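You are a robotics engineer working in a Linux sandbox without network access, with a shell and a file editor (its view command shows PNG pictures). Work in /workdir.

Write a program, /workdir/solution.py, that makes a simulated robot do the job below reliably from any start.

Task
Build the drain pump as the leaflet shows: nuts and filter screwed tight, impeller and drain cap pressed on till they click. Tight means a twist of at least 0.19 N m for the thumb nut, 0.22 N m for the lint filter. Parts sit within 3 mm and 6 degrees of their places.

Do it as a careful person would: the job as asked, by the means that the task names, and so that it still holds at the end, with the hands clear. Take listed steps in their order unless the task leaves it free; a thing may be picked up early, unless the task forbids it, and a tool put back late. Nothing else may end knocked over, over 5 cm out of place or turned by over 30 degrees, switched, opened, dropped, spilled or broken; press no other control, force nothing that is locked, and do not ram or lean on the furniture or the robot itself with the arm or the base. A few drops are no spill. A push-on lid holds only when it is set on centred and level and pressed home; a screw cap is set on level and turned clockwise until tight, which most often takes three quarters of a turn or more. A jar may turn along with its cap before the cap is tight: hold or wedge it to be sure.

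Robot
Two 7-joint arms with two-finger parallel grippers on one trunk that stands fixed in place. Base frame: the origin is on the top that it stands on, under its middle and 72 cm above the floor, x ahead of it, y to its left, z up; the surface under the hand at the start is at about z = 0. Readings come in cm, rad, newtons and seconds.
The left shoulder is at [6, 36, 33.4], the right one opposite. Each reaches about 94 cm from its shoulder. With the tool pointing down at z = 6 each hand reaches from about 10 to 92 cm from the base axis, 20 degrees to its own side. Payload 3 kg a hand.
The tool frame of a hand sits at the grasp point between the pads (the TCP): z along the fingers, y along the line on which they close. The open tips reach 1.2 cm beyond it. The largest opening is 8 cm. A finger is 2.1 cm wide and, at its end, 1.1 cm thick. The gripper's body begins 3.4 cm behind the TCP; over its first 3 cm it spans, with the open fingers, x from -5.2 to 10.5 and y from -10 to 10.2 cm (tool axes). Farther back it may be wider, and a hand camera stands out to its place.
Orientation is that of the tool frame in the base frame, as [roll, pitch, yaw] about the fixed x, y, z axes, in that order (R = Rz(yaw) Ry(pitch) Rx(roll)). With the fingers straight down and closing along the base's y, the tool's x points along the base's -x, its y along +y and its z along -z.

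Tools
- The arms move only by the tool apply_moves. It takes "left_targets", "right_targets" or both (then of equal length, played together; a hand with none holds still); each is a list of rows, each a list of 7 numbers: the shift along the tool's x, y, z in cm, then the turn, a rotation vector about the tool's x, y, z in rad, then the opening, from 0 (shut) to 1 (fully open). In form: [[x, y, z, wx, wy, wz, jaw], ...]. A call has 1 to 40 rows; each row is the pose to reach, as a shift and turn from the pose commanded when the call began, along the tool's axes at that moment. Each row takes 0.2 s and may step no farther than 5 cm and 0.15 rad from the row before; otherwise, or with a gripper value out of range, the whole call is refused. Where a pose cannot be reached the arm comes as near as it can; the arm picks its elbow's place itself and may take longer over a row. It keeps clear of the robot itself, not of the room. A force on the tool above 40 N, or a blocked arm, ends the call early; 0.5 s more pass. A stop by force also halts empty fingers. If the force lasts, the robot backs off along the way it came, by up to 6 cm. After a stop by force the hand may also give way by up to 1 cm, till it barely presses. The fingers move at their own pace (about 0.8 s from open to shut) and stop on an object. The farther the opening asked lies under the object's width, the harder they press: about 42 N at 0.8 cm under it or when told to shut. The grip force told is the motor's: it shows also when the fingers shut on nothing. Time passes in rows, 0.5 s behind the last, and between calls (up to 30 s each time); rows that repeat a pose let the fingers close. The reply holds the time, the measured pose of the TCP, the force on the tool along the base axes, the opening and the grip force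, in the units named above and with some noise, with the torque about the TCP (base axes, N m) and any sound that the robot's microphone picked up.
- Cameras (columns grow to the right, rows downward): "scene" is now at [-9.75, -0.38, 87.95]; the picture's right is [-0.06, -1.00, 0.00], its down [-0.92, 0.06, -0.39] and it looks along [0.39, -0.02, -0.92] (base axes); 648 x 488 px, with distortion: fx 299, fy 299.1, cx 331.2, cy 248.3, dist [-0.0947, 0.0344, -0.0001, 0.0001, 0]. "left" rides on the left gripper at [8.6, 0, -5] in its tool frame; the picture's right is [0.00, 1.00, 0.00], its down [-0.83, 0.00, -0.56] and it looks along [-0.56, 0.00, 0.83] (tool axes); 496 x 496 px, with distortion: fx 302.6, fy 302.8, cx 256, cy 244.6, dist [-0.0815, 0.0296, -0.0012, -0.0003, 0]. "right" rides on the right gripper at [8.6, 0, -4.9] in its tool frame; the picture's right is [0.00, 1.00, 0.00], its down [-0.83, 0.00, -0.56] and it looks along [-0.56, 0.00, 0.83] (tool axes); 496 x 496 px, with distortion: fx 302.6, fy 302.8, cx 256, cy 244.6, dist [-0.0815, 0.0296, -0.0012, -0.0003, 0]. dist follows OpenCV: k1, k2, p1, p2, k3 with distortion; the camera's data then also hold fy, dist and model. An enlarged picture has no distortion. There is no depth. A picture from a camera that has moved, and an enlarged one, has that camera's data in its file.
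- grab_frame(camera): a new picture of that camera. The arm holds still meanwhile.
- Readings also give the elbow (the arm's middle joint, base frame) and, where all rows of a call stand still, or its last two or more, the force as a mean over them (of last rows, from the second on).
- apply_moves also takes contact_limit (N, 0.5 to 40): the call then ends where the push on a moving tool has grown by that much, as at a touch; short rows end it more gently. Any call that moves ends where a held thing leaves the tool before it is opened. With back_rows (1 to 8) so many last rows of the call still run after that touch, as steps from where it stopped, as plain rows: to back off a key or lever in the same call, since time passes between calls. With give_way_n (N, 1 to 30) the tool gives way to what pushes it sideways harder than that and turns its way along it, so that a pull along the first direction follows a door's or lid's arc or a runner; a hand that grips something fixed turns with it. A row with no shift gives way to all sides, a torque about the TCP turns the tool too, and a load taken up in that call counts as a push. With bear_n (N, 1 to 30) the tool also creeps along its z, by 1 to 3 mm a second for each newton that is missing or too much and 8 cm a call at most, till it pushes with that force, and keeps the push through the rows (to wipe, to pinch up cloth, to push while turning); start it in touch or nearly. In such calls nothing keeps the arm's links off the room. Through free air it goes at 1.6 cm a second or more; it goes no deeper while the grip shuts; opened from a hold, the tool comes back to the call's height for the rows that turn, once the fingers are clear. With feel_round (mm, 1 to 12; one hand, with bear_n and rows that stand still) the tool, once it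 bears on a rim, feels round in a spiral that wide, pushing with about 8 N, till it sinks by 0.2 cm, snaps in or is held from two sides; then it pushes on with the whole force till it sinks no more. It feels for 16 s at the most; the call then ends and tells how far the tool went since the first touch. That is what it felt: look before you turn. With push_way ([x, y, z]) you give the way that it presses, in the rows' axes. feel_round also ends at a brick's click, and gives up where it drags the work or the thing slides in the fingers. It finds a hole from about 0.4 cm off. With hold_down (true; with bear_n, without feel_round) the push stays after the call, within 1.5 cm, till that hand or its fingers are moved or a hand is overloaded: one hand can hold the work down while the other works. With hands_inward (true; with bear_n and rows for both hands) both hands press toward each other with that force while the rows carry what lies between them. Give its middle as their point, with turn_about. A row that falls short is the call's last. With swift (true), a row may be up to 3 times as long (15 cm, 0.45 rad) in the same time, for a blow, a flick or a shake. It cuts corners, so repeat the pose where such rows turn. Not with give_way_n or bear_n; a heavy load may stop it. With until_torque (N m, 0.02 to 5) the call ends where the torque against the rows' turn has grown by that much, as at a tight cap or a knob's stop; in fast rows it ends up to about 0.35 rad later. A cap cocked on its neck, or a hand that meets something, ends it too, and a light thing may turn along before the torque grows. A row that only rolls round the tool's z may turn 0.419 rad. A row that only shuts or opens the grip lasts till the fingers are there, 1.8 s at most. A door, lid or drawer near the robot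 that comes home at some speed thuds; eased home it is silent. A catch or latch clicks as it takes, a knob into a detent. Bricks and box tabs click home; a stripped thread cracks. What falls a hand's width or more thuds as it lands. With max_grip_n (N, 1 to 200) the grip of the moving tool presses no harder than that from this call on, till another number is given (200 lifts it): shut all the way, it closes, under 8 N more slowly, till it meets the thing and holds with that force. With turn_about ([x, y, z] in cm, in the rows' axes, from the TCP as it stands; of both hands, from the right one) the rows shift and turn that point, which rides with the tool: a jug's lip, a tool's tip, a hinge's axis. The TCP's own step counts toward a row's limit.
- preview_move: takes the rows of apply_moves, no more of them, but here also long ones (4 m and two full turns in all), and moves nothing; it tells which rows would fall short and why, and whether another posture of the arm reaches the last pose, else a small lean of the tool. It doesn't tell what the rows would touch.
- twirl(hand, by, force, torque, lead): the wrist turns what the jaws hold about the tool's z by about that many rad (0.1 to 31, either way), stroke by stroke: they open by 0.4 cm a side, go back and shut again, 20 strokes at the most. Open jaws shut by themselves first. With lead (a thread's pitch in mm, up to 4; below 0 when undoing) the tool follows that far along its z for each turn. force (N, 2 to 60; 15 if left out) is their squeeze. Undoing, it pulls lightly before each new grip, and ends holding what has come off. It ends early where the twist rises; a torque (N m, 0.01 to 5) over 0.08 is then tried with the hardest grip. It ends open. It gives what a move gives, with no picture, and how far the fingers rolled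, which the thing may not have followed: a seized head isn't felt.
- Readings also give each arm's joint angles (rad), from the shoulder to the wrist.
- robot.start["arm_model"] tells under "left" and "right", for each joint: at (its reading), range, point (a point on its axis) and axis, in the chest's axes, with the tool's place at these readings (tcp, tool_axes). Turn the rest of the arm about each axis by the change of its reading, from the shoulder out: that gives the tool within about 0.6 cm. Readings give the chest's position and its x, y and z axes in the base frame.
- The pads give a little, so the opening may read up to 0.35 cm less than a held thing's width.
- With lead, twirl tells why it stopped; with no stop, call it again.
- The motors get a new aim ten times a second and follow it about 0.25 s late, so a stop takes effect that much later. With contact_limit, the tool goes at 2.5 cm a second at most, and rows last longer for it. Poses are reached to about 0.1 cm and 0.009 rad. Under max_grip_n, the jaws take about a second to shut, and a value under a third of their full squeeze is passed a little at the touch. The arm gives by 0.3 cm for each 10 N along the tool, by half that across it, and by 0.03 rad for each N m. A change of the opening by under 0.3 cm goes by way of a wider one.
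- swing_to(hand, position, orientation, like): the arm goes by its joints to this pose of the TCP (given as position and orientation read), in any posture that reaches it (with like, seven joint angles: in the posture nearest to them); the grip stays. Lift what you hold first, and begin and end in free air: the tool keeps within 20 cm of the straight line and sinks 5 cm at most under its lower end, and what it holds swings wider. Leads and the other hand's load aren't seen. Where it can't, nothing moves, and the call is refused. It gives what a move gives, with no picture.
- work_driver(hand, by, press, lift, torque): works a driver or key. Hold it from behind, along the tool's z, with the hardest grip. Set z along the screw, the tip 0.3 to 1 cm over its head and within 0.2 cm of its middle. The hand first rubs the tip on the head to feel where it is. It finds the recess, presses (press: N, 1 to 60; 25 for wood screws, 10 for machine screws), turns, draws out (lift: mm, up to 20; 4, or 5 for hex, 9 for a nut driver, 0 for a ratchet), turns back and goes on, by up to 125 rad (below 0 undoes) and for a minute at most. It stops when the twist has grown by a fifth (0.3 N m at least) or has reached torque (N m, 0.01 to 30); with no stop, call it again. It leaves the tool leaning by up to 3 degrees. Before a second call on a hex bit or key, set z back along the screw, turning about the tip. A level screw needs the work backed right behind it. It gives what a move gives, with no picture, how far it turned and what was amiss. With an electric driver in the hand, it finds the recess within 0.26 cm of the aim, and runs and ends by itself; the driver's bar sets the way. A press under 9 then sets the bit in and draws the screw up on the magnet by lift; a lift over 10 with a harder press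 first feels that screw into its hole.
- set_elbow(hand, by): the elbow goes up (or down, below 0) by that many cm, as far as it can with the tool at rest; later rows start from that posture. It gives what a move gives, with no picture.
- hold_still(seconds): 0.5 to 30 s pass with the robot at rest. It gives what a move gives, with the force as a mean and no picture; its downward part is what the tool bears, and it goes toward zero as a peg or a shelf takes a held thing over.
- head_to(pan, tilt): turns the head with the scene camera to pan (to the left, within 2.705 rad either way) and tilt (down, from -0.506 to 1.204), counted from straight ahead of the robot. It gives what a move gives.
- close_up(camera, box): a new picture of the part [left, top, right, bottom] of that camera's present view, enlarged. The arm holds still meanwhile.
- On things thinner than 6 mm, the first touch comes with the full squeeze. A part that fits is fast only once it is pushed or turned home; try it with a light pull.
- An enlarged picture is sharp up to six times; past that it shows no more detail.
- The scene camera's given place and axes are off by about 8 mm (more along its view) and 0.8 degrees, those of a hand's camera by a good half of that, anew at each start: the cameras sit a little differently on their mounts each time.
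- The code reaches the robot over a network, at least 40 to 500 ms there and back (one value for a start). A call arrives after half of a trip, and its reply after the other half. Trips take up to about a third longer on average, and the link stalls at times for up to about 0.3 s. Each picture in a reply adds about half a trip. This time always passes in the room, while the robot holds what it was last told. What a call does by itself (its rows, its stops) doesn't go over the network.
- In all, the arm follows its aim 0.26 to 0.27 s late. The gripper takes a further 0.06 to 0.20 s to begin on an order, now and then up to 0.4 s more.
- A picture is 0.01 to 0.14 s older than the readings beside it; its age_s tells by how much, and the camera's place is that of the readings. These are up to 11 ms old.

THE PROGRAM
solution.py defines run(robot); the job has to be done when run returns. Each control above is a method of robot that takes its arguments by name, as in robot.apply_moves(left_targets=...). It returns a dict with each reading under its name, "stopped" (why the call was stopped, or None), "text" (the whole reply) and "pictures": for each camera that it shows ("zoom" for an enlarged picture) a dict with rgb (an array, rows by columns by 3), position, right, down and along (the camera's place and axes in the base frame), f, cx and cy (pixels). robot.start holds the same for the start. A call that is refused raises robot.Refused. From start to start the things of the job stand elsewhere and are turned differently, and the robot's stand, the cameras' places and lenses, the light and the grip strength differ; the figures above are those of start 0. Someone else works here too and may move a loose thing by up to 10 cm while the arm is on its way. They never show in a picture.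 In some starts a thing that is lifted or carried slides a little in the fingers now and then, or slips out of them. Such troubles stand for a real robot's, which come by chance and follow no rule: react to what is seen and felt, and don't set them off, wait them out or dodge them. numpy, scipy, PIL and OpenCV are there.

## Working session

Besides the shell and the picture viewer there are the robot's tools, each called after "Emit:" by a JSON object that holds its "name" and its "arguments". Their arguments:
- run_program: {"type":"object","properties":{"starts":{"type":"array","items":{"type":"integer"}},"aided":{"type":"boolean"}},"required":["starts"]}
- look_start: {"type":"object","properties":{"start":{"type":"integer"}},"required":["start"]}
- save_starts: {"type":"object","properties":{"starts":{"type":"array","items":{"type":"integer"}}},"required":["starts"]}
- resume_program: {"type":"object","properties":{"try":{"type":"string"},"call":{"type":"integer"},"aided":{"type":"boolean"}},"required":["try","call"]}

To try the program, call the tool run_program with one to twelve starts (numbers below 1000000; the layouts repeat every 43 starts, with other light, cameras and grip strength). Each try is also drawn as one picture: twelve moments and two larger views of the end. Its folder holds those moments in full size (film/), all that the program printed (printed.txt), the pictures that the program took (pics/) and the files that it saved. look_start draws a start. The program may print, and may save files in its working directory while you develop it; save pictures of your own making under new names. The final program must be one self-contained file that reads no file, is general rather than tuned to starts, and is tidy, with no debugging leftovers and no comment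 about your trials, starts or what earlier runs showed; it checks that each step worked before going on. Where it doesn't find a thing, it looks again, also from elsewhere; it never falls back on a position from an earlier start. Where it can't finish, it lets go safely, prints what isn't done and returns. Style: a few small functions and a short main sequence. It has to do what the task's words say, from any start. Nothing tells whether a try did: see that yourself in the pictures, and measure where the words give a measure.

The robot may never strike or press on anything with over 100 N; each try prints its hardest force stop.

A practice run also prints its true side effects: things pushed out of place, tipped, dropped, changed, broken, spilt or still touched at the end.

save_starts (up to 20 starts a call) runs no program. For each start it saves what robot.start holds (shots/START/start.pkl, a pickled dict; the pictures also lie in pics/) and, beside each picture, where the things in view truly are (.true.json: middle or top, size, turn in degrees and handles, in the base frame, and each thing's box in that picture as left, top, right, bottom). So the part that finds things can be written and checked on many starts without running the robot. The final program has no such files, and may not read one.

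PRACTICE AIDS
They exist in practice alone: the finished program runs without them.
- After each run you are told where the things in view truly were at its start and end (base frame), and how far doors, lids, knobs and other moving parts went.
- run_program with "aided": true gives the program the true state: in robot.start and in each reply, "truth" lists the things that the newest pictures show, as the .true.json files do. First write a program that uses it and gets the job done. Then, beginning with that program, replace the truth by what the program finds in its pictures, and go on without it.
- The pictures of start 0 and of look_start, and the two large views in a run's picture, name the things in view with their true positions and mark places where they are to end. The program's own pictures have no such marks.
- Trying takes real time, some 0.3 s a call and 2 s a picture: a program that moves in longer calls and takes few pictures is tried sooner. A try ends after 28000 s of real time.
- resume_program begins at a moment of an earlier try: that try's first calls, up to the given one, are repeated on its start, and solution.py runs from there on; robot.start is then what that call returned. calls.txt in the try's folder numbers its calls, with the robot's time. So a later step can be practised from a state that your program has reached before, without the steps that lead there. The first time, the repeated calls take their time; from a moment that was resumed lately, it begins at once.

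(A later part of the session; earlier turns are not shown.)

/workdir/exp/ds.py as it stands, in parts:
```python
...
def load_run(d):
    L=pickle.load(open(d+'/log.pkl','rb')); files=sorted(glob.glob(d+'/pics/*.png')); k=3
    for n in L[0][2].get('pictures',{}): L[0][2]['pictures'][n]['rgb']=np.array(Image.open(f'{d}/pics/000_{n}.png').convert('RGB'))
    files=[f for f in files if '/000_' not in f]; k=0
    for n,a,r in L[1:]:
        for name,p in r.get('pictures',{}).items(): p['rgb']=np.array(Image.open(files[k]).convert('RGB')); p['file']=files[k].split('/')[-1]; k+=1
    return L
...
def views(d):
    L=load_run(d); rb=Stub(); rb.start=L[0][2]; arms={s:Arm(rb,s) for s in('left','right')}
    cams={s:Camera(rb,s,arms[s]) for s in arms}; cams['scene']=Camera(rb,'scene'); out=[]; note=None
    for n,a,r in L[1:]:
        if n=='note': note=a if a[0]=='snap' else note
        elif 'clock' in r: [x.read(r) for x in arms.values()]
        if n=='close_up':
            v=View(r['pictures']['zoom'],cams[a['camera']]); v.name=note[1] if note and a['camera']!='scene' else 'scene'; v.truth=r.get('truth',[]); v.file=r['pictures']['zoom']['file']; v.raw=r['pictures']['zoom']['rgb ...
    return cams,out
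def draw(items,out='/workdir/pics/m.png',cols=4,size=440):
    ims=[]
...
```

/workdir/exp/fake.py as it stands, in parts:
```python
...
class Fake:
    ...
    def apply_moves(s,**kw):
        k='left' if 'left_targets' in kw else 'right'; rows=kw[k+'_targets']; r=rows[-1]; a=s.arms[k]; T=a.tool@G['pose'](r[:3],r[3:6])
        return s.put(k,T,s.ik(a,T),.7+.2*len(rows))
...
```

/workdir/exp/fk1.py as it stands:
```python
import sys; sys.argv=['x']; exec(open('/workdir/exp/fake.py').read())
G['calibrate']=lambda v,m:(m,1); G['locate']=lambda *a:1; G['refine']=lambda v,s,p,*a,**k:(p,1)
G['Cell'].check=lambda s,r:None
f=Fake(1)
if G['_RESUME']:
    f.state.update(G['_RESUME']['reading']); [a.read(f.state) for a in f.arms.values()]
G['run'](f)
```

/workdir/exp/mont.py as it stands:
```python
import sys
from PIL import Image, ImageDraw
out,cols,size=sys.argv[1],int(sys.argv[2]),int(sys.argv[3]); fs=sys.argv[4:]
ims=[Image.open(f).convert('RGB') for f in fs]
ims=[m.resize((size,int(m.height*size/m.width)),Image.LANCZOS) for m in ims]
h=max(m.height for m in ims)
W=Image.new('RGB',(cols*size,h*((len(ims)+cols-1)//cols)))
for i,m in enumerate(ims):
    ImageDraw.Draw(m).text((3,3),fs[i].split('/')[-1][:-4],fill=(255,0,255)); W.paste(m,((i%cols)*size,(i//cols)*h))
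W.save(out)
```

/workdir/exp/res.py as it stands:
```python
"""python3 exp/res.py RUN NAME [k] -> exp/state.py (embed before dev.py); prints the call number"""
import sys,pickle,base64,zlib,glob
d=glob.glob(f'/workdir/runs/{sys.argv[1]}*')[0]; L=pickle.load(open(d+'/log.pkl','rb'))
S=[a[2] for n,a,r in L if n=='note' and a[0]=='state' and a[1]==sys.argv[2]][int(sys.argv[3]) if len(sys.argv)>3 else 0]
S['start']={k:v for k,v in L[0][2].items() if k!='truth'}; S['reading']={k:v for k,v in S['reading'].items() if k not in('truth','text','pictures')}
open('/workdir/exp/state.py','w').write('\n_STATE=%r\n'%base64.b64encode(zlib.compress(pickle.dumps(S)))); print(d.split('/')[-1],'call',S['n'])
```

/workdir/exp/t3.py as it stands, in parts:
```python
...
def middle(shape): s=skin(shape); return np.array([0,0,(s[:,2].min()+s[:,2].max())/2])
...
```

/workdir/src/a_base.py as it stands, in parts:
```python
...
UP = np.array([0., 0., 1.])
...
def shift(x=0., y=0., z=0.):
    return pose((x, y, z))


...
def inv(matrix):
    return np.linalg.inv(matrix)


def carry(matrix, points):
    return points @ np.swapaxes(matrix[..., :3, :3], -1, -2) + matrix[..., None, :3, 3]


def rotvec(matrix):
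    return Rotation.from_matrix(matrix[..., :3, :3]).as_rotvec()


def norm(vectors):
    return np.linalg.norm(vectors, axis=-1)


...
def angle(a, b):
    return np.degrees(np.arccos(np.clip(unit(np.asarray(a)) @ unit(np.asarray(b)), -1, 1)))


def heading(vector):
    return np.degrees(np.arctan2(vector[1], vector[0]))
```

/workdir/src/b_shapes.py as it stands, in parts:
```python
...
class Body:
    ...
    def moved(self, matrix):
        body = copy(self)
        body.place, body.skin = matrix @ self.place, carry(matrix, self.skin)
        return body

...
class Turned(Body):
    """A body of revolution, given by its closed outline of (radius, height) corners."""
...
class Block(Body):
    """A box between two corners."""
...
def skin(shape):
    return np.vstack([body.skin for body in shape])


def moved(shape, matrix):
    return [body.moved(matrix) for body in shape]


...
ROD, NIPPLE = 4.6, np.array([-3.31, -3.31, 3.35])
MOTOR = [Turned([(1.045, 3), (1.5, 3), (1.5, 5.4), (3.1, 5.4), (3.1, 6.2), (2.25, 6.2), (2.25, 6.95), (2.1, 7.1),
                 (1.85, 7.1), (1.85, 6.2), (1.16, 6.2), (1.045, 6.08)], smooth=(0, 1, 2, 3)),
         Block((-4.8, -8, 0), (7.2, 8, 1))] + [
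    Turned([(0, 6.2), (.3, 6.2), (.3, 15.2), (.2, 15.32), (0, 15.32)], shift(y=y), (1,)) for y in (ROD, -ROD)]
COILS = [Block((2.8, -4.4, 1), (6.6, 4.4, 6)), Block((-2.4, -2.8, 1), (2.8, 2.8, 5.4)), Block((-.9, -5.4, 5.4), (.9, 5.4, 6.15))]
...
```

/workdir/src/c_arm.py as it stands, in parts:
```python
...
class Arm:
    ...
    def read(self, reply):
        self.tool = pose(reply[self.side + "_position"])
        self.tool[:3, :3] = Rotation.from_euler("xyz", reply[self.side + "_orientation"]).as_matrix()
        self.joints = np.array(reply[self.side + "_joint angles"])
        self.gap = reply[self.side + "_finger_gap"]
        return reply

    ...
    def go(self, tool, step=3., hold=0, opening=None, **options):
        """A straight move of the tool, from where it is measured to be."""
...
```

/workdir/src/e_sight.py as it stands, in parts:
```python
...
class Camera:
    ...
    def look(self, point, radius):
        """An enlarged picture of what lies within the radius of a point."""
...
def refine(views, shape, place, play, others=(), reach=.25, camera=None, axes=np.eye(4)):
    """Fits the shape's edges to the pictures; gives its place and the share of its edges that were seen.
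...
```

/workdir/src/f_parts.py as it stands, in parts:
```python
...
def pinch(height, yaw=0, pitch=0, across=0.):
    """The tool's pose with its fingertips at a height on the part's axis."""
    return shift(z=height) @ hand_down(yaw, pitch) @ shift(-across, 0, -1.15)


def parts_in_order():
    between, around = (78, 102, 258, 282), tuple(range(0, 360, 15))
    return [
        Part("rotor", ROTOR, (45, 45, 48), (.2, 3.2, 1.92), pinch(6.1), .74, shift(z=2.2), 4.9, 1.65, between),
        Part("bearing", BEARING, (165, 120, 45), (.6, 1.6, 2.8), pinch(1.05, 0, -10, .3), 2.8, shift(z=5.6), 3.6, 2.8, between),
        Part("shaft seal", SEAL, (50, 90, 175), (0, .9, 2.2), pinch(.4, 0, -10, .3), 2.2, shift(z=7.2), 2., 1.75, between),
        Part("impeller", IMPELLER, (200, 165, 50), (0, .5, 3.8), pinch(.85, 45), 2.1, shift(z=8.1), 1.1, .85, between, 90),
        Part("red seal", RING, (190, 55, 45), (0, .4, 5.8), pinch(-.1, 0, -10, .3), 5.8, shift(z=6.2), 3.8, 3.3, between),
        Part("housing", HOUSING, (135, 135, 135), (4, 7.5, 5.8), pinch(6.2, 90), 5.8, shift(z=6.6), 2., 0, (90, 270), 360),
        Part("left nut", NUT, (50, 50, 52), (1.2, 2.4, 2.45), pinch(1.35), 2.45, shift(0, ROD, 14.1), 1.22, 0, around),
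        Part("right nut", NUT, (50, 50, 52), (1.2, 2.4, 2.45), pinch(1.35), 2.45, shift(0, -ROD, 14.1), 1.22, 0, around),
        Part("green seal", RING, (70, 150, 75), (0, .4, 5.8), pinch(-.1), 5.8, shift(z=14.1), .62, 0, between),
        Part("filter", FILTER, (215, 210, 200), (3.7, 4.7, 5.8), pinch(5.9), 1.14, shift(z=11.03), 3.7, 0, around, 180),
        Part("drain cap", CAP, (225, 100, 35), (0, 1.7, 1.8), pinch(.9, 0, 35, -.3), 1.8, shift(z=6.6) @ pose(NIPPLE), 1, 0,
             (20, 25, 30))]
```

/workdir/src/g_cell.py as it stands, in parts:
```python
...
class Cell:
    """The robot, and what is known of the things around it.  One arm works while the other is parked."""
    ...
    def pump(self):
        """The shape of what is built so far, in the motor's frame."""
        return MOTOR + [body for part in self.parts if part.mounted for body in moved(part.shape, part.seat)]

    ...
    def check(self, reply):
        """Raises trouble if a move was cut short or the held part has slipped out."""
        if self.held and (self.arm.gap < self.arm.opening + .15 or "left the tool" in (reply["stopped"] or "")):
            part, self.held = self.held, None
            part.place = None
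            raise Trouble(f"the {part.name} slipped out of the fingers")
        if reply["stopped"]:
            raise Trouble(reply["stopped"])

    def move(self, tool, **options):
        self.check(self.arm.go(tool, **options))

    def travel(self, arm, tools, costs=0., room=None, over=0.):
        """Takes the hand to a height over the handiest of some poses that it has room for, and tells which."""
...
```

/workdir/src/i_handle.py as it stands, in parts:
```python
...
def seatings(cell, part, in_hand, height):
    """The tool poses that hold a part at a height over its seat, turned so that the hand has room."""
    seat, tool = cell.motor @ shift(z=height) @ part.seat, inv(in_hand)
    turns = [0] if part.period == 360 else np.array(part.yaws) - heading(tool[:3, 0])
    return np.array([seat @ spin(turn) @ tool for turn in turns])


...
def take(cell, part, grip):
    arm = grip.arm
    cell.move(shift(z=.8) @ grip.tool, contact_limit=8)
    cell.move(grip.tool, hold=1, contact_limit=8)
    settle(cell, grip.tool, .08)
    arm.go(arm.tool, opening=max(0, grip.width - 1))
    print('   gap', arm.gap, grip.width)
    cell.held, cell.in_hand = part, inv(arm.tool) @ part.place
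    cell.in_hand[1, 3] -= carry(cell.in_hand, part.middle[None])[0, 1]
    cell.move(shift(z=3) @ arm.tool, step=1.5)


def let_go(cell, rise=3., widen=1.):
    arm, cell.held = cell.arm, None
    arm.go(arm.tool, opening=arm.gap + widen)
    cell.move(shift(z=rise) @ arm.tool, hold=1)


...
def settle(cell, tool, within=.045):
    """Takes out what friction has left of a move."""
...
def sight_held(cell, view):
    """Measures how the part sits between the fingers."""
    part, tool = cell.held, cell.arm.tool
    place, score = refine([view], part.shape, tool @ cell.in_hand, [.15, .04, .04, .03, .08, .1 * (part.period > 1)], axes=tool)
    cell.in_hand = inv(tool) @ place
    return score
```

Emit:
{"name": "resume_program", "arguments": {"try": "021_start1", "call": 63, "aided": true}}

```text
start 1: the program ran to its end; ended at 257 s after 75 calls; force stops 0; side effects: none; picture: runs/022_start1/film.png
truly, at the start (base frame, cm): magnet rotor middle [27.8, -6.4, 4.5], turned -141.0 degrees; brass bearing middle [18.4, 6.1, 0.8], turned -108.0 degrees; shaft seal middle [18.9, 23.9, 0.5], turned -71.0 degrees; red housing seal middle [33.5, 33.5, 2.0], turned -90.0 degrees; pump housing middle [38.2, -4.0, 5.1], turned -90.0 degrees; green filter seal middle [40.9, 37.0, 2.0], turned -90.0 degrees; thumb nut middle [30.0, 0.1, 2.2], turned 71.0 degrees; thumb nut middle [19.1, -1.6, 1.2], turned 121.0 degrees; impeller middle [21.7, 11.6, 2.0], turned 5.0 degrees; lint filter middle [38.8, -17.1, 4.6], turned -19.0 degrees; drain cap middle [26.9, -21.5, 1.0], turned -135.0 degrees; pump leaflet middle [60.7, 2.1, 13.3], turned -90.0 degrees; pump motor middle [31.7, 12.0, 8.7], turned -90.0 degrees; blue work board middle [32.5, 12.0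, 1.0], turned -90.0 degrees
truly, at the end (base frame, cm): magnet rotor middle [30.5, 12.0, 6.7], turned 91.0 degrees; brass bearing middle [30.5, 12.0, 7.4], turned -35.0 degrees; red housing seal middle [33.5, 33.5, 2.0], turned -90.0 degrees; pump housing middle [38.2, -4.0, 5.1], turned -90.0 degrees; green filter seal middle [40.9, 37.0, 2.0], turned -90.0 degrees; thumb nut middle [30.0, 0.1, 2.2], turned 71.0 degrees; thumb nut middle [19.1, -1.6, 1.2], turned 121.0 degrees; impeller middle [21.7, 11.6, 2.0], turned 5.0 degrees; drain cap middle [26.9, -21.5, 1.0], turned -135.0 degrees; pump motor middle [31.7, 12.0, 8.7], turned -90.0 degrees; blue work board middle [32.5, 12.0, 1.0], turned -90.0 degrees; pump leaflet middle [60.7, 2.1, 13.3], turned -90.0 degrees
# 63 bearing t 0
   far 0.91 [18.48  6.08  0.8 ] 0.00011459347208369784
   near 0.69 [18.44  6.11  0.8 ] 0.00011459347208369784 True
   gap 2.69 2.8
# 84 bearing held t 159.5
   held 0.88 [ 0.05  0.03 -0.01] [ 0.01 -0.16 -0.  ]
   motor 0.55 [-0.17  0.   -0.  ] -0.5311185209211735
   down z 11.68 F [-0.1, 0.6, 0.0] M [-0.01, 0.02, 0.01] gap 2.68  {}
   at [-0.03 -0.07  8.41] tilt 0.1
   up z 14.65 F [-0.6, 0.9, 0.8] M [0.02, -0.01, -0.02] gap 3.68  {}
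   sits 0.91 [-0.   -0.06  5.64] tilt 0.6
# 105 shaft seal t 186.4
   far 0.88 [18.83 23.85  0.45] 0.00011459347208369784
   near 0.87 [18.82 23.85  0.45] 0.00011459665254114654 True
   gap 2.05 2.2
# 114 shaft seal held t 213.5
   held 0.69 [-0.05  0.05 -0.01] [-0.01 -0.45  0.  ]
   motor 0.60 [-0.   -0.02 -0.  ] -0.48265955688939854
   down z 11.73 F [-0.4, 0.0, -0.1] M [0.01, 0.02, -0.01] gap 2.05 stopped in row 3 (right hand): the force on the tool changed by as much as was asked; the  {'stopped in row 3 (right hand)': "the force on the tool changed by as much as was asked; the commanded pose now lies on the row's line, as far along as the tool got"}
   at [-0.    0.06  9.09] tilt 0.4
   up z 14.75 F [0.2, -0.5, 0.5] M [0.02, 0.0, -0.01] gap 3.05  {}
   sits 0.40 [-0.04  0.09  7.55] tilt 0.6
# 135 impeller t 239.8
   far 0.88 [21.66 11.59  1.95] 0.00011459665254114654
 _install(cell,part)
                                                     ~~~~~~~~^^^^^^^^^^^
  File "solution.py", line 963, in install
    pick_up(cell,part); checkpoint(cell,part.name+' held'); insert(cell,part)
    ~~~~~~~^^^^^^^^^^^
  File "solution.py", line 894, in pick_up
    grip = approach(cell, part)
  File "solution.py", line 830, in approach
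    raise Trouble(f"there is no room for the fingers at the {part.name}")
<run_path>.Trouble: there is no room for the fingers at the impeller

calls 138 clock 255.9 real 188 cpu 46
```

```bash
cd /workdir && python3 exp/mont.py pics/m.png 6 310 $(ls runs/022_start1/pics/*zoom.png | tail -n 18)
```

```text
(no output)
```

View /workdir/pics/m.png

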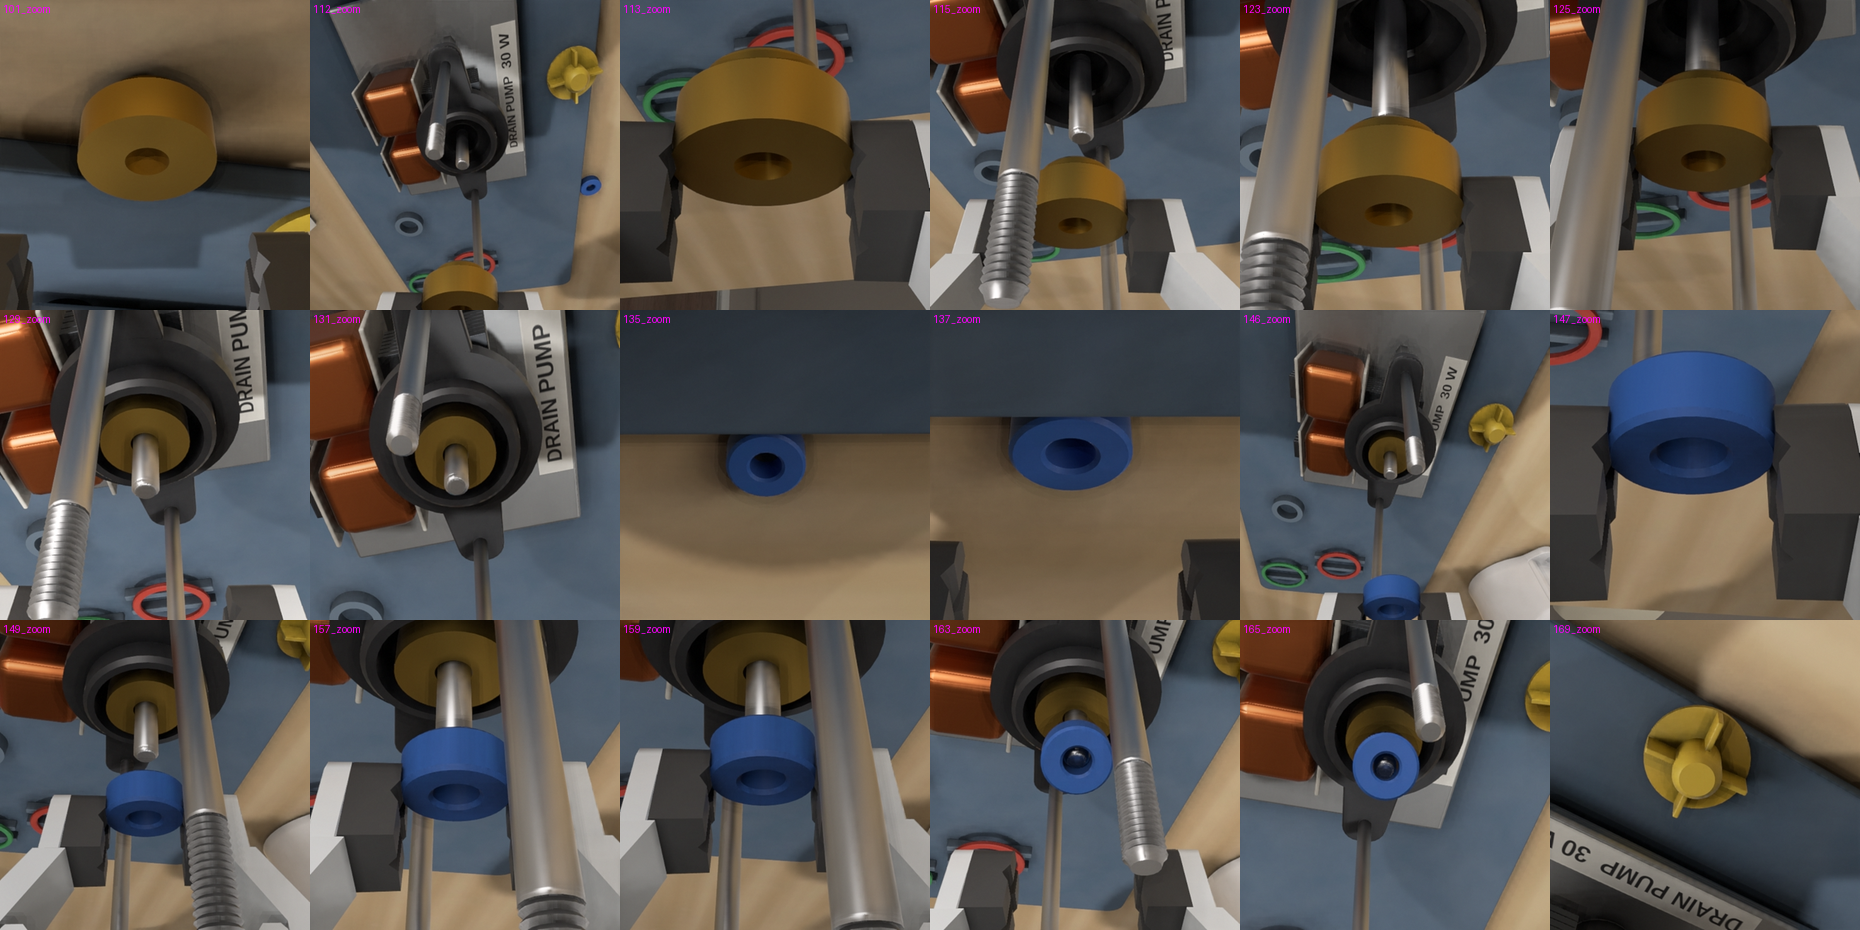

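```bash
cd /workdir && cat > exp/depth2.py <<'E'
exec(open('/workdir/exp/ds.py').read())
def boxd(p,lo,hi): return norm(np.maximum(np.maximum(np.array(lo)-p,p-np.array(hi)),0))
def dist(p,s):
    p=p*[1,s,1]
    return np.stack([norm(p-[0,5.45,-7.95])-5.65,norm(p-[0,-5.4,-8.25])-5.25,boxd(p,(-3.15,-10.2,-10),(3.15,10.2,-3.4)),boxd(p,(-5.2,-1.6,-8.5),(-3,1.6,-4.5)),boxd(p,(3,-.7,-10),(8.5,.7,-7.4))],-1)
zs=np.arange(12,6,-.02)
def lowest(yaw,pitch,px,m,s=1):
    T=inv(pinch(0,yaw,pitch,px)); rods=np.array([[0,y,15.05] for y in(ROD,-ROD)])
    P=carry(T,(rods[None]-zs[:,None,None]*UP).reshape(-1,3)).reshape(-1,2,3); d=dist(P,s)-.3
    bad=(d<m).any((1,2)); i=bad.argmax() if bad.any() else -1
    return zs[i],['big','small','body','box','stalk'][d[i].min(0).argmin()]
for px in(0,.3,.5,.65):
    for m in(.05,.15):
        R=[(max(lowest(y+e,p,px,m)[0] for e in(-1,1)),y,p,lowest(y,p,px,m)[1]) for p in range(-20,9,1) for y in range(54,128,2)]
        R.sort(); print('px',px,'m',m,[(round(r[0],2),)+r[1:] for r in R[:4]],'| 78/102:',[(round(r[0],2),)+r[1:] for r in R if r[1]==78][:1],[(round(r[0],2),)+r[1:] for r in R if r[1]==102][:1])
for p in(30,35,40,44,48,52):
    print(p,[ (px,round(lowest(0,p,px,.15)[0],1)) for px in(-.9,-.6,-.3,0)])
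E
python3 exp/depth2.py
```

```text
px 0 m 0.05 [(np.float64(8.56), 62, -2, 'big'), (np.float64(8.56), 118, 2, 'big'), (np.float64(8.62), 62, -3, 'small'), (np.float64(8.62), 118, 3, 'small')] | 78/102: [(np.float64(9.06), 78, -8, 'box')] [(np.float64(9.06), 102, -8, 'box')]
px 0 m 0.15 [(np.float64(8.78), 62, -2, 'big'), (np.float64(8.78), 118, 2, 'big'), (np.float64(8.82), 62, -3, 'small'), (np.float64(8.82), 118, 3, 'small')] | 78/102: [(np.float64(9.16), 78, -8, 'box')] [(np.float64(9.16), 102, -8, 'box')]
px 0.3 m 0.05 [(np.float64(8.52), 62, -4, 'big'), (np.float64(8.58), 118, 0, 'big'), (np.float64(8.58), 118, 1, 'small'), (np.float64(8.66), 62, -5, 'small')] | 78/102: [(np.float64(8.76), 78, -11, 'box')] [(np.float64(8.76), 102, -11, 'box')]
px 0.3 m 0.15 [(np.float64(8.74), 62, -4, 'big'), (np.float64(8.78), 118, 1, 'small'), (np.float64(8.8), 88, -11, 'box'), (np.float64(8.8), 90, -11, 'box')] | 78/102: [(np.float64(8.96), 78, -10, 'box')] [(np.float64(8.96), 102, -10, 'box')]
px 0.5 m 0.05 [(np.float64(8.46), 90, -13, 'body'), (np.float64(8.48), 88, -13, 'body'), (np.float64(8.48), 92, -13, 'body'), (np.float64(8.5), 118, -1, 'big')] | 78/102: [(np.float64(8.66), 78, -12, 'box')] [(np.float64(8.68), 102, -12, 'box')]
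px 0.5 m 0.15 [(np.float64(8.72), 118, -1, 'big'), (np.float64(8.74), 84, -12, 'box'), (np.float64(8.74), 86, -12, 'box'), (np.float64(8.74), 88, -12, 'box')] | 78/102: [(np.float64(8.86), 78, -12, 'body')] [(np.float64(8.88), 102, -11, 'box')]
px 0.65 m 0.05 [(np.float64(8.38), 90, -14, 'body'), (np.float64(8.4), 88, -14, 'body'), (np.float64(8.4), 92, -14, 'body'), (np.float64(8.44), 86, -14, 'body')] | 78/102: [(np.float64(8.56), 78, -13, 'box')] [(np.float64(8.66), 102, -12, 'box')]
px 0.65 m 0.15 [(np.float64(8.64), 84, -13, 'box'), (np.float64(8.64), 86, -13, 'box'), (np.float64(8.64), 88, -13, 'box'), (np.float64(8.64), 90, -13, 'box')] | 78/102: [(np.float64(8.74), 78, -13, 'box')] [(np.float64(8.78), 102, -12, 'box')]
30 [(-0.9, np.float64(11.4)), (-0.6, np.float64(11.4)), (-0.3, np.float64(11.3)), (0, np.float64(11.1))]
35 [(-0.9, np.float64(11.1)), (-0.6, np.float64(11.0)), (-0.3, np.float64(10.8)), (0, np.float64(10.6))]
40 [(-0.9, np.float64(10.6)), (-0.6, np.float64(10.4)), (-0.3, np.float64(10.1)), (0, np.float64(9.6))]
44 [(-0.9, np.float64(9.9)), (-0.6, np.float64(9.4)), (-0.3, np.float64(6.0)), (0, np.float64(6.0))]
48 [(-0.9, np.float64(6.0)), (-0.6, np.float64(6.0)), (-0.3, np.float64(6.0)), (0, np.float64(6.0))]
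52 [(-0.9, np.float64(6.0)), (-0.6, np.float64(6.0)), (-0.3, np.float64(6.0)), (0, np.float64(6.0))]
```

```bash
cd /workdir && python3 - <<'E'
s=open('src/f_parts.py').read()
s=s.replace("(0, .5, 3.8), pinch(.85, 45)","(0, 1.3, 3.8), pinch(.9, 45)")
open('src/f_parts.py','w').write(s)
s=open('src/i_handle.py').read()
s=s.replace("opening=max(0, grip.width - 1))","opening=0)")
open('src/i_handle.py','w').write(s)
s=open('src/g_cell.py').read()
s=s.replace("self.arm.gap < self.arm.opening + .15","self.arm.gap < .3")
open('src/g_cell.py','w').write(s)
E
cat > exp/p2.py <<'E'
def rel(cell,P): 
    Q=inv(cell.motor)@P; return '%s tilt %.1f'%(Q[:3,3],angle(Q[:3,2],UP))
def bear(cell,force,**kw):
    arm=cell.arm
    return arm.read(cell.robot.apply_moves(**{arm.side+'_targets':[[0,0,0,0,0,0,arm.opening/8]]*kw.pop('rows',3)},bear_n=force,push_way=(-arm.tool[2,:3]).tolist(),**kw))
def insert(cell,part,off=(0,0)):
    arm=cell.arm; cam=cell.cameras[arm]
    top=max(skin(cell.pump())[:,2].max()+1.5-part.seat[2,3],part.mouth+3)
    k=cell.travel(arm,seatings(cell,part,cell.in_hand,top))
    aim=lambda h: seatings(cell,part,cell.in_hand,h)[k]
    mouth=(cell.motor@part.seat)[:3,3]+part.mouth*UP
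    far=cam.look(cell.motor[:3,3]+8*UP,9)
    v=cam.look(carry(arm.tool@cell.in_hand,part.middle[None])[0],part.radius+.7)
    b=cell.in_hand; s=sight_held(cell,v); print('   held %.2f'%s,cell.in_hand[:3,3]-b[:3,3],np.degrees(rotvec(cell.in_hand@inv(b))))
    cell.move(aim(part.mouth+1.2),step=2,hold=1)
    near=cam.look(mouth,4.5)
    others=moved(COILS,cell.motor)
    for w in(far,near): w.screens=w.screens+moved(part.shape,w.told@inv(cam.mount)@cell.in_hand)
    b=cell.motor; cell.motor,s=refine([far,near],cell.pump(),cell.motor,[.3,.3,.01,0,0,.03],others); print('   motor %.2f'%s,cell.motor[:3,3]-b[:3,3],heading(cell.motor[:3,0]))
    rot=cell.parts[0]; P,s=refine([far,near],[Turned([(0,6),(.37,6),(.37,6.92),(.29,7),(0,7)],smooth=(1,))],cell.motor@rot.seat,[.3,.3,.01,0,0,0],moved(MOTOR,cell.motor)); print('   shaft %.2f'%s,rel(cell,P))
    cell.move(aim(part.mouth+.3),hold=1); settle(cell,aim(part.mouth+.3))
    for i,o in enumerate([(0,0),(.1,0),(-.1,0),(0,.1),(0,-.1),(.2,0),(0,.2)]):
        A=lambda h: shift(*o)@aim(h)
        cell.move(A(part.mouth+.3),hold=1); settle(cell,A(part.mouth+.3)); print(o,'from',rel(cell,arm.tool@cell.in_hand))
        r=arm.go(A(part.mouth-1.1),step=.15,hold=1,contact_limit=4); print('   at',rel(cell,arm.tool@cell.in_hand),r[arm.side+'_force'],bool(r['stopped']))
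        if i==0:
            r=arm.go(A(part.mouth-1.1),step=.15,hold=1,contact_limit=9); print('   9N',rel(cell,arm.tool@cell.in_hand),r[arm.side+'_force'],bool(r['stopped']))
        cam.look(mouth,2.5)
    cell.move(aim(part.mouth+.3),hold=1);  cell.move(shift(.25,0,0)@aim(part.mouth+.1),hold=1)
    r=bear(cell,5,feel_round=3); print(r['text'][:400]); print('   felt',rel(cell,arm.tool@cell.in_hand)); cam.look(mouth,2.5)
    cell.move(shift(z=.15)@arm.tool); let_go(cell)
    seat=cell.motor@part.seat; views=[cam.look(seat[:3,3]+2*UP,3)]
def prepare(cell): pass
def install(cell,part): pass
def run(robot):
    cell=Cell(robot); prepare(cell); insert(cell,cell.held)
E
python3 exp/res.py 022 'shaft seal held' && ./mk.sh exp/truthy.py exp/p2.py exp/state.py exp/dev.py; head -3 runs/022_start1/calls.txt; tail -n 2 runs/022_start1/calls.txt
```

```text
022_start1 call 114
1 1.5 s apply_moves
2 2.8 s apply_moves
3 5.2 s swing_to
137 255.9 s apply_moves
138 256.3 s close_up
```

Emit:
{"name": "resume_program", "arguments": {"try": "022_start1", "call": 114}}

```text
start 1: the program ran to its end; ended at 309 s after 67 calls; force stops 0; side effects: none; picture: runs/023_start1/film.png
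truly, at the start (base frame, cm): magnet rotor middle [27.8, -6.4, 4.5], turned -141.0 degrees; brass bearing middle [18.4, 6.1, 0.8], turned -108.0 degrees; shaft seal middle [18.9, 23.9, 0.5], turned -71.0 degrees; red housing seal middle [33.5, 33.5, 2.0], turned -90.0 degrees; pump housing middle [38.2, -4.0, 5.1], turned -90.0 degrees; green filter seal middle [40.9, 37.0, 2.0], turned -90.0 degrees; thumb nut middle [30.0, 0.1, 2.2], turned 71.0 degrees; thumb nut middle [19.1, -1.6, 1.2], turned 121.0 degrees; impeller middle [21.7, 11.6, 2.0], turned 5.0 degrees; lint filter middle [38.8, -17.1, 4.6], turned -19.0 degrees; drain cap middle [26.9, -21.5, 1.0], turned -135.0 degrees; pump leaflet middle [60.7, 2.1, 13.3], turned -90.0 degrees; pump motor middle [31.7, 12.0, 8.7], turned -90.0 degrees; blue work board middle [32.5, 12.0, 1.0], turned -90.0 degrees
truly, at the end (base frame, cm): magnet rotor middle [30.5, 12.0, 6.7], turned 97.0 degrees; brass bearing middle [30.5, 12.0, 7.4], turned -27.0 degrees; shaft seal middle [30.5, 12.0, 8.7], turned -154.0 degrees; red housing seal middle [33.5, 33.5, 2.0], turned -90.0 degrees; pump housing middle [38.2, -4.0, 5.1], turned -90.0 degrees; green filter seal middle [40.9, 37.0, 2.0], turned -90.0 degrees; thumb nut middle [30.0, 0.1, 2.2], turned 71.0 degrees; thumb nut middle [19.1, -1.6, 1.2], turned 121.0 degrees; impeller middle [21.7, 11.6, 2.0], turned 5.0 degrees; lint filter middle [38.8, -17.1, 4.6], turned -19.0 degrees; drain cap middle [26.9, -21.5, 1.0], turned -135.0 degrees; pump motor middle [31.7, 12.0, 8.7], turned -90.0 degrees; blue work board middle [32.5, 12.0, 1.0], turned -90.0 degrees; pump leaflet middle [60.7, 2.1, 13.3], turned -90.0 degrees
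   held 0.68 [-0.09  0.04 -0.02] [-0.39  0.04 -0.  ]
   motor 0.59 [ 0.02 -0.01 -0.  ] -0.5047785262183133
   shaft 0.60 [0.05 0.06 2.2 ] tilt 0.0
(0, 0) from [-0.03 -0.01  9.54] tilt 0.5
   at [-0.03  0.04  9.14] tilt 0.3 [0.1, 0.3, 0.5] True
   9N [0.03 0.01 9.14] tilt 0.1 [0.9, -0.5, -0.4] True
(0.1, 0) from [ 0.07 -0.    9.5 ] tilt 0.1
   at [ 0.17 -0.    9.14] tilt 0.1 [0.8, -0.6, 0.3] True
(-0.1, 0) from [-0.15 -0.04  9.56] tilt 0.1
   at [-0.09  0.01  9.12] tilt 0.1 [0.3, -0.3, 0.5] True
(0, 0.1) from [0.01 0.11 9.47] tilt 0.4
   at [-0.    0.11  8.97] tilt 0.1 [0.7, 0.3, 0.4] True
(0, -0.1) from [ 0.03 -0.16  9.45] tilt 0.3
   at [-0.04 -0.09  9.14] tilt 0.4 [-0.3, -0.5, 0.2] True
(0.2, 0) from [ 0.21 -0.02  9.48] tilt 0.0
   at [0.19 0.03 9.13] tilt 0.0 [-0.2, 0.1, 1.3] True
(0, 0.2) from [0.05 0.17 9.59] tilt 0.1
   at [-0.01  0.23  8.55] tilt 0.1 [-0.4, 2.1, 0.9] True
clock: 303.6
left_position: [10.0, 76.02, 38.0]
left_orientation: [-3.141, -0.002, -1.661]
left_force: [-0.4, 0.5, 0.0]
left_mean force: [-0.01, 0.04, 0.01]
left_moment: [0.02, 0.03, 0.0]
left_finger_gap: 1.65
left_grip_force: 0.0
left_joint angles: [-1.428, -0.482, -0.038, 2.429, -0.019, 1.194, 0.024]
left_elbow: [4.59, 28.89, 65.36]
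right_position: [30.35, 12.41, 11.01]
right_orientation: [-3.12
   felt [-0.13  0.44  8.39] tilt 0.7
calls 181 clock 308.5 real 199 cpu 2
```

```bash
cd /workdir
sed -i 's/^SEAL = .*/SEAL = [Turned([(.52, 0), (1.01, 0), (1.08, .07), (1.08, .83), (1.01, .9), (.52, .9), (.42, .8), (.42, .1)])]/' src/b_shapes.py
python3 - <<'E'
s=open('/workdir/exp/ds.py').read()
s=s.replace("    files=[f for f in files if '/000_' not in f]; k=0\n","    files=[f for f in files if '/000_' not in f]; k=len(files)-sum(len(r.get('pictures',{})) for n,a,r in L[1:])\n")
s=s.replace("out=[]; note=None","out=[]; note=None; state=None")
s=s.replace("        if n=='note': note=a if a[0]=='snap' else note\n","""        if n=='note':
            note=a if a[0]=='snap' else note
            if a[0]=='state':
                state=a[2]; note=(0,a[1]); [x.read(state['reading']) for x in arms.values()]
                for k,e in zip(('left','right','scene'),state['errors']): cams[k].error=e
""")
s=s.replace("v.raw=r[","v.state=state; v.tool=v.camera.arm and v.camera.arm.tool; v.gap=v.camera.arm and v.camera.arm.gap; v.raw=r[")
open('/workdir/exp/ds.py','w').write(s)
E
cat > exp/t7.py <<'E'
exec(open('/workdir/exp/ds.py').read())
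cams,V=views('runs/022_start1'); 
print([(i,v.file[:3],v.name,v.camera.name) for i,v in enumerate(V)])
def pads(gap): return [Block((-.88,s*gap/2,-.56),(.88,s*(gap/2+.8),1.15)) for s in(1,-1)]
items=[]
for v in V:
    if v.file[:3] in('113','147','125','159'):
        v.screens=[]; items.append((v,[(pads(v.gap),v.tool)],v.file))
draw(items,cols=2,size=800)
E
python3 exp/t7.py
```

```text
Traceback (most recent call last):
  File "/workdir/exp/t7.py", line 2, in <module>
    cams,V=views('runs/022_start1');
           ~~~~~^^^^^^^^^^^^^^^^^^^
  File "<string>", line 16, in views
  File "<string>", line 9, in load_run
FileNotFoundError: [Errno 2] No such file or directory: 'runs/022_start1/pics/000_scene.png'
```

View /workdir/pics/m.png

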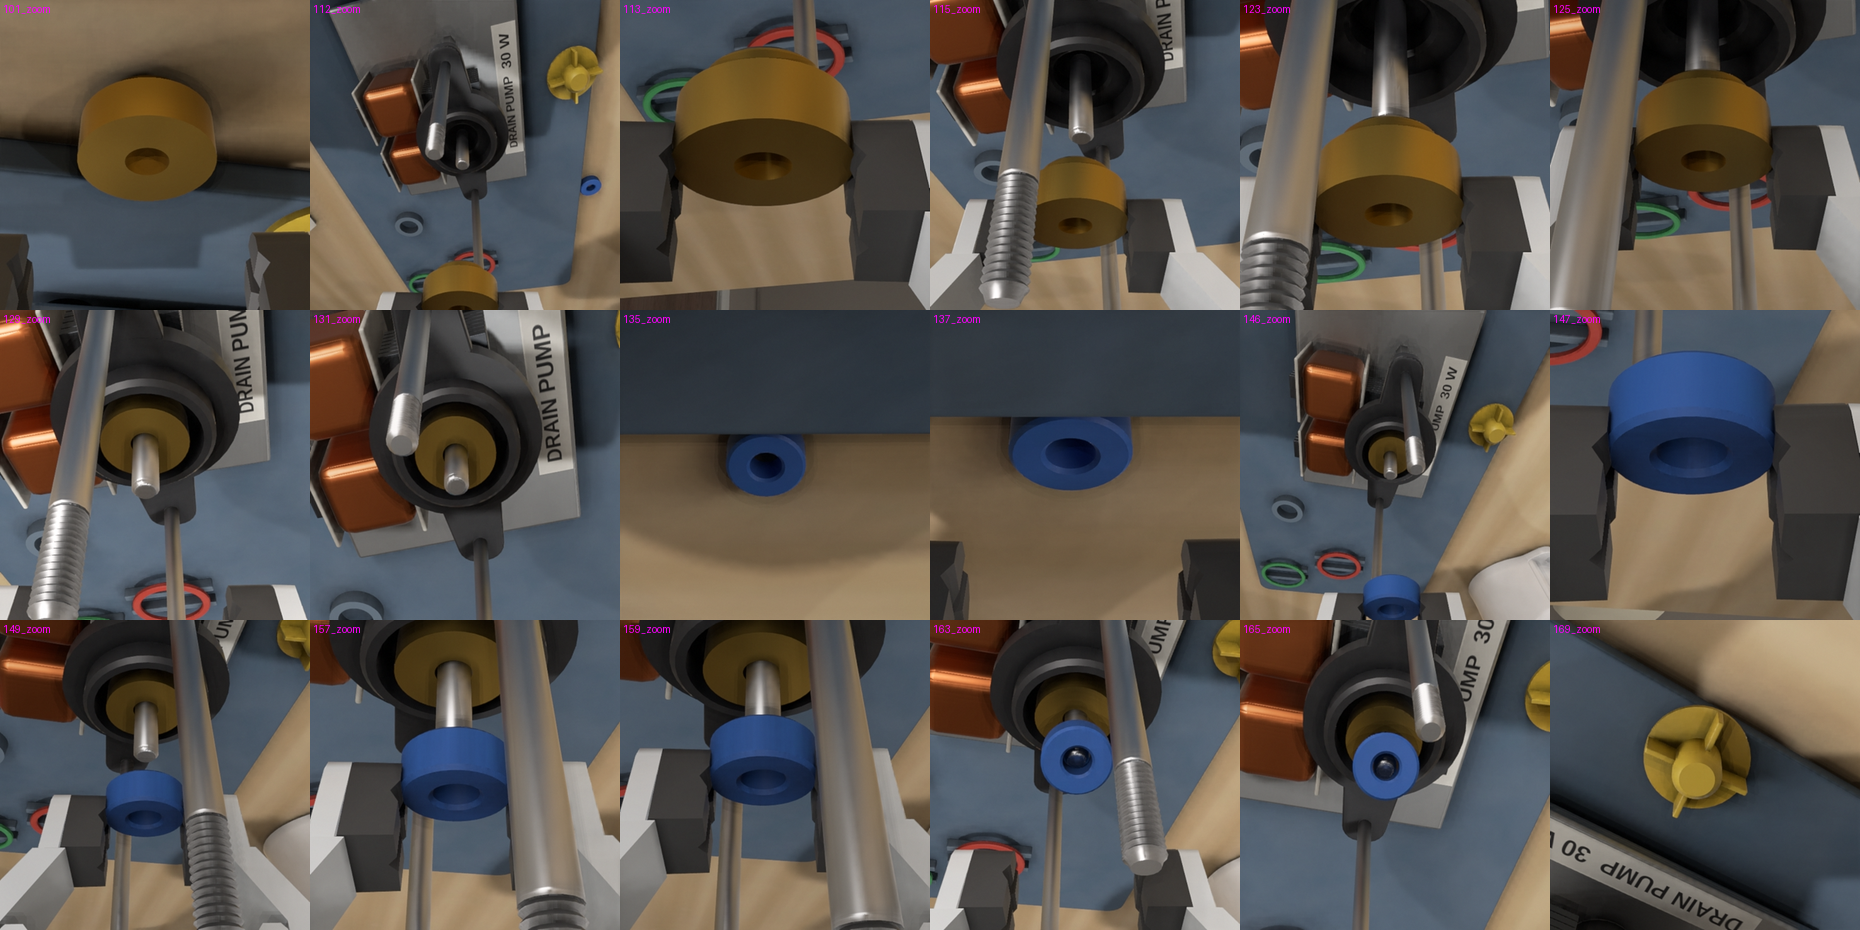

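```bash
cd /workdir && python3 - <<'E'
s=open('/workdir/exp/ds.py').read()
s=s.replace("L[0][2]['pictures'][n]['rgb']=np.array(Image.open(f'{d}/pics/000_{n}.png').convert('RGB'))","L[0][2]['pictures'][n]['rgb']=np.array(Image.open(f'{d}/pics/000_{n}.png').convert('RGB')) if glob.glob(f'{d}/pics/000_{n}.png') else np.zeros((488,648,3) if n=='scene' else (496,496,3),np.uint8)")
open('/workdir/exp/ds.py','w').write(s)
E
sed -i "s/in('113','147','125','159')/in('113','147')/; s/^print(\[(i.*//" exp/t7.py; python3 exp/t7.py && echo ok
```

```text
ok
```

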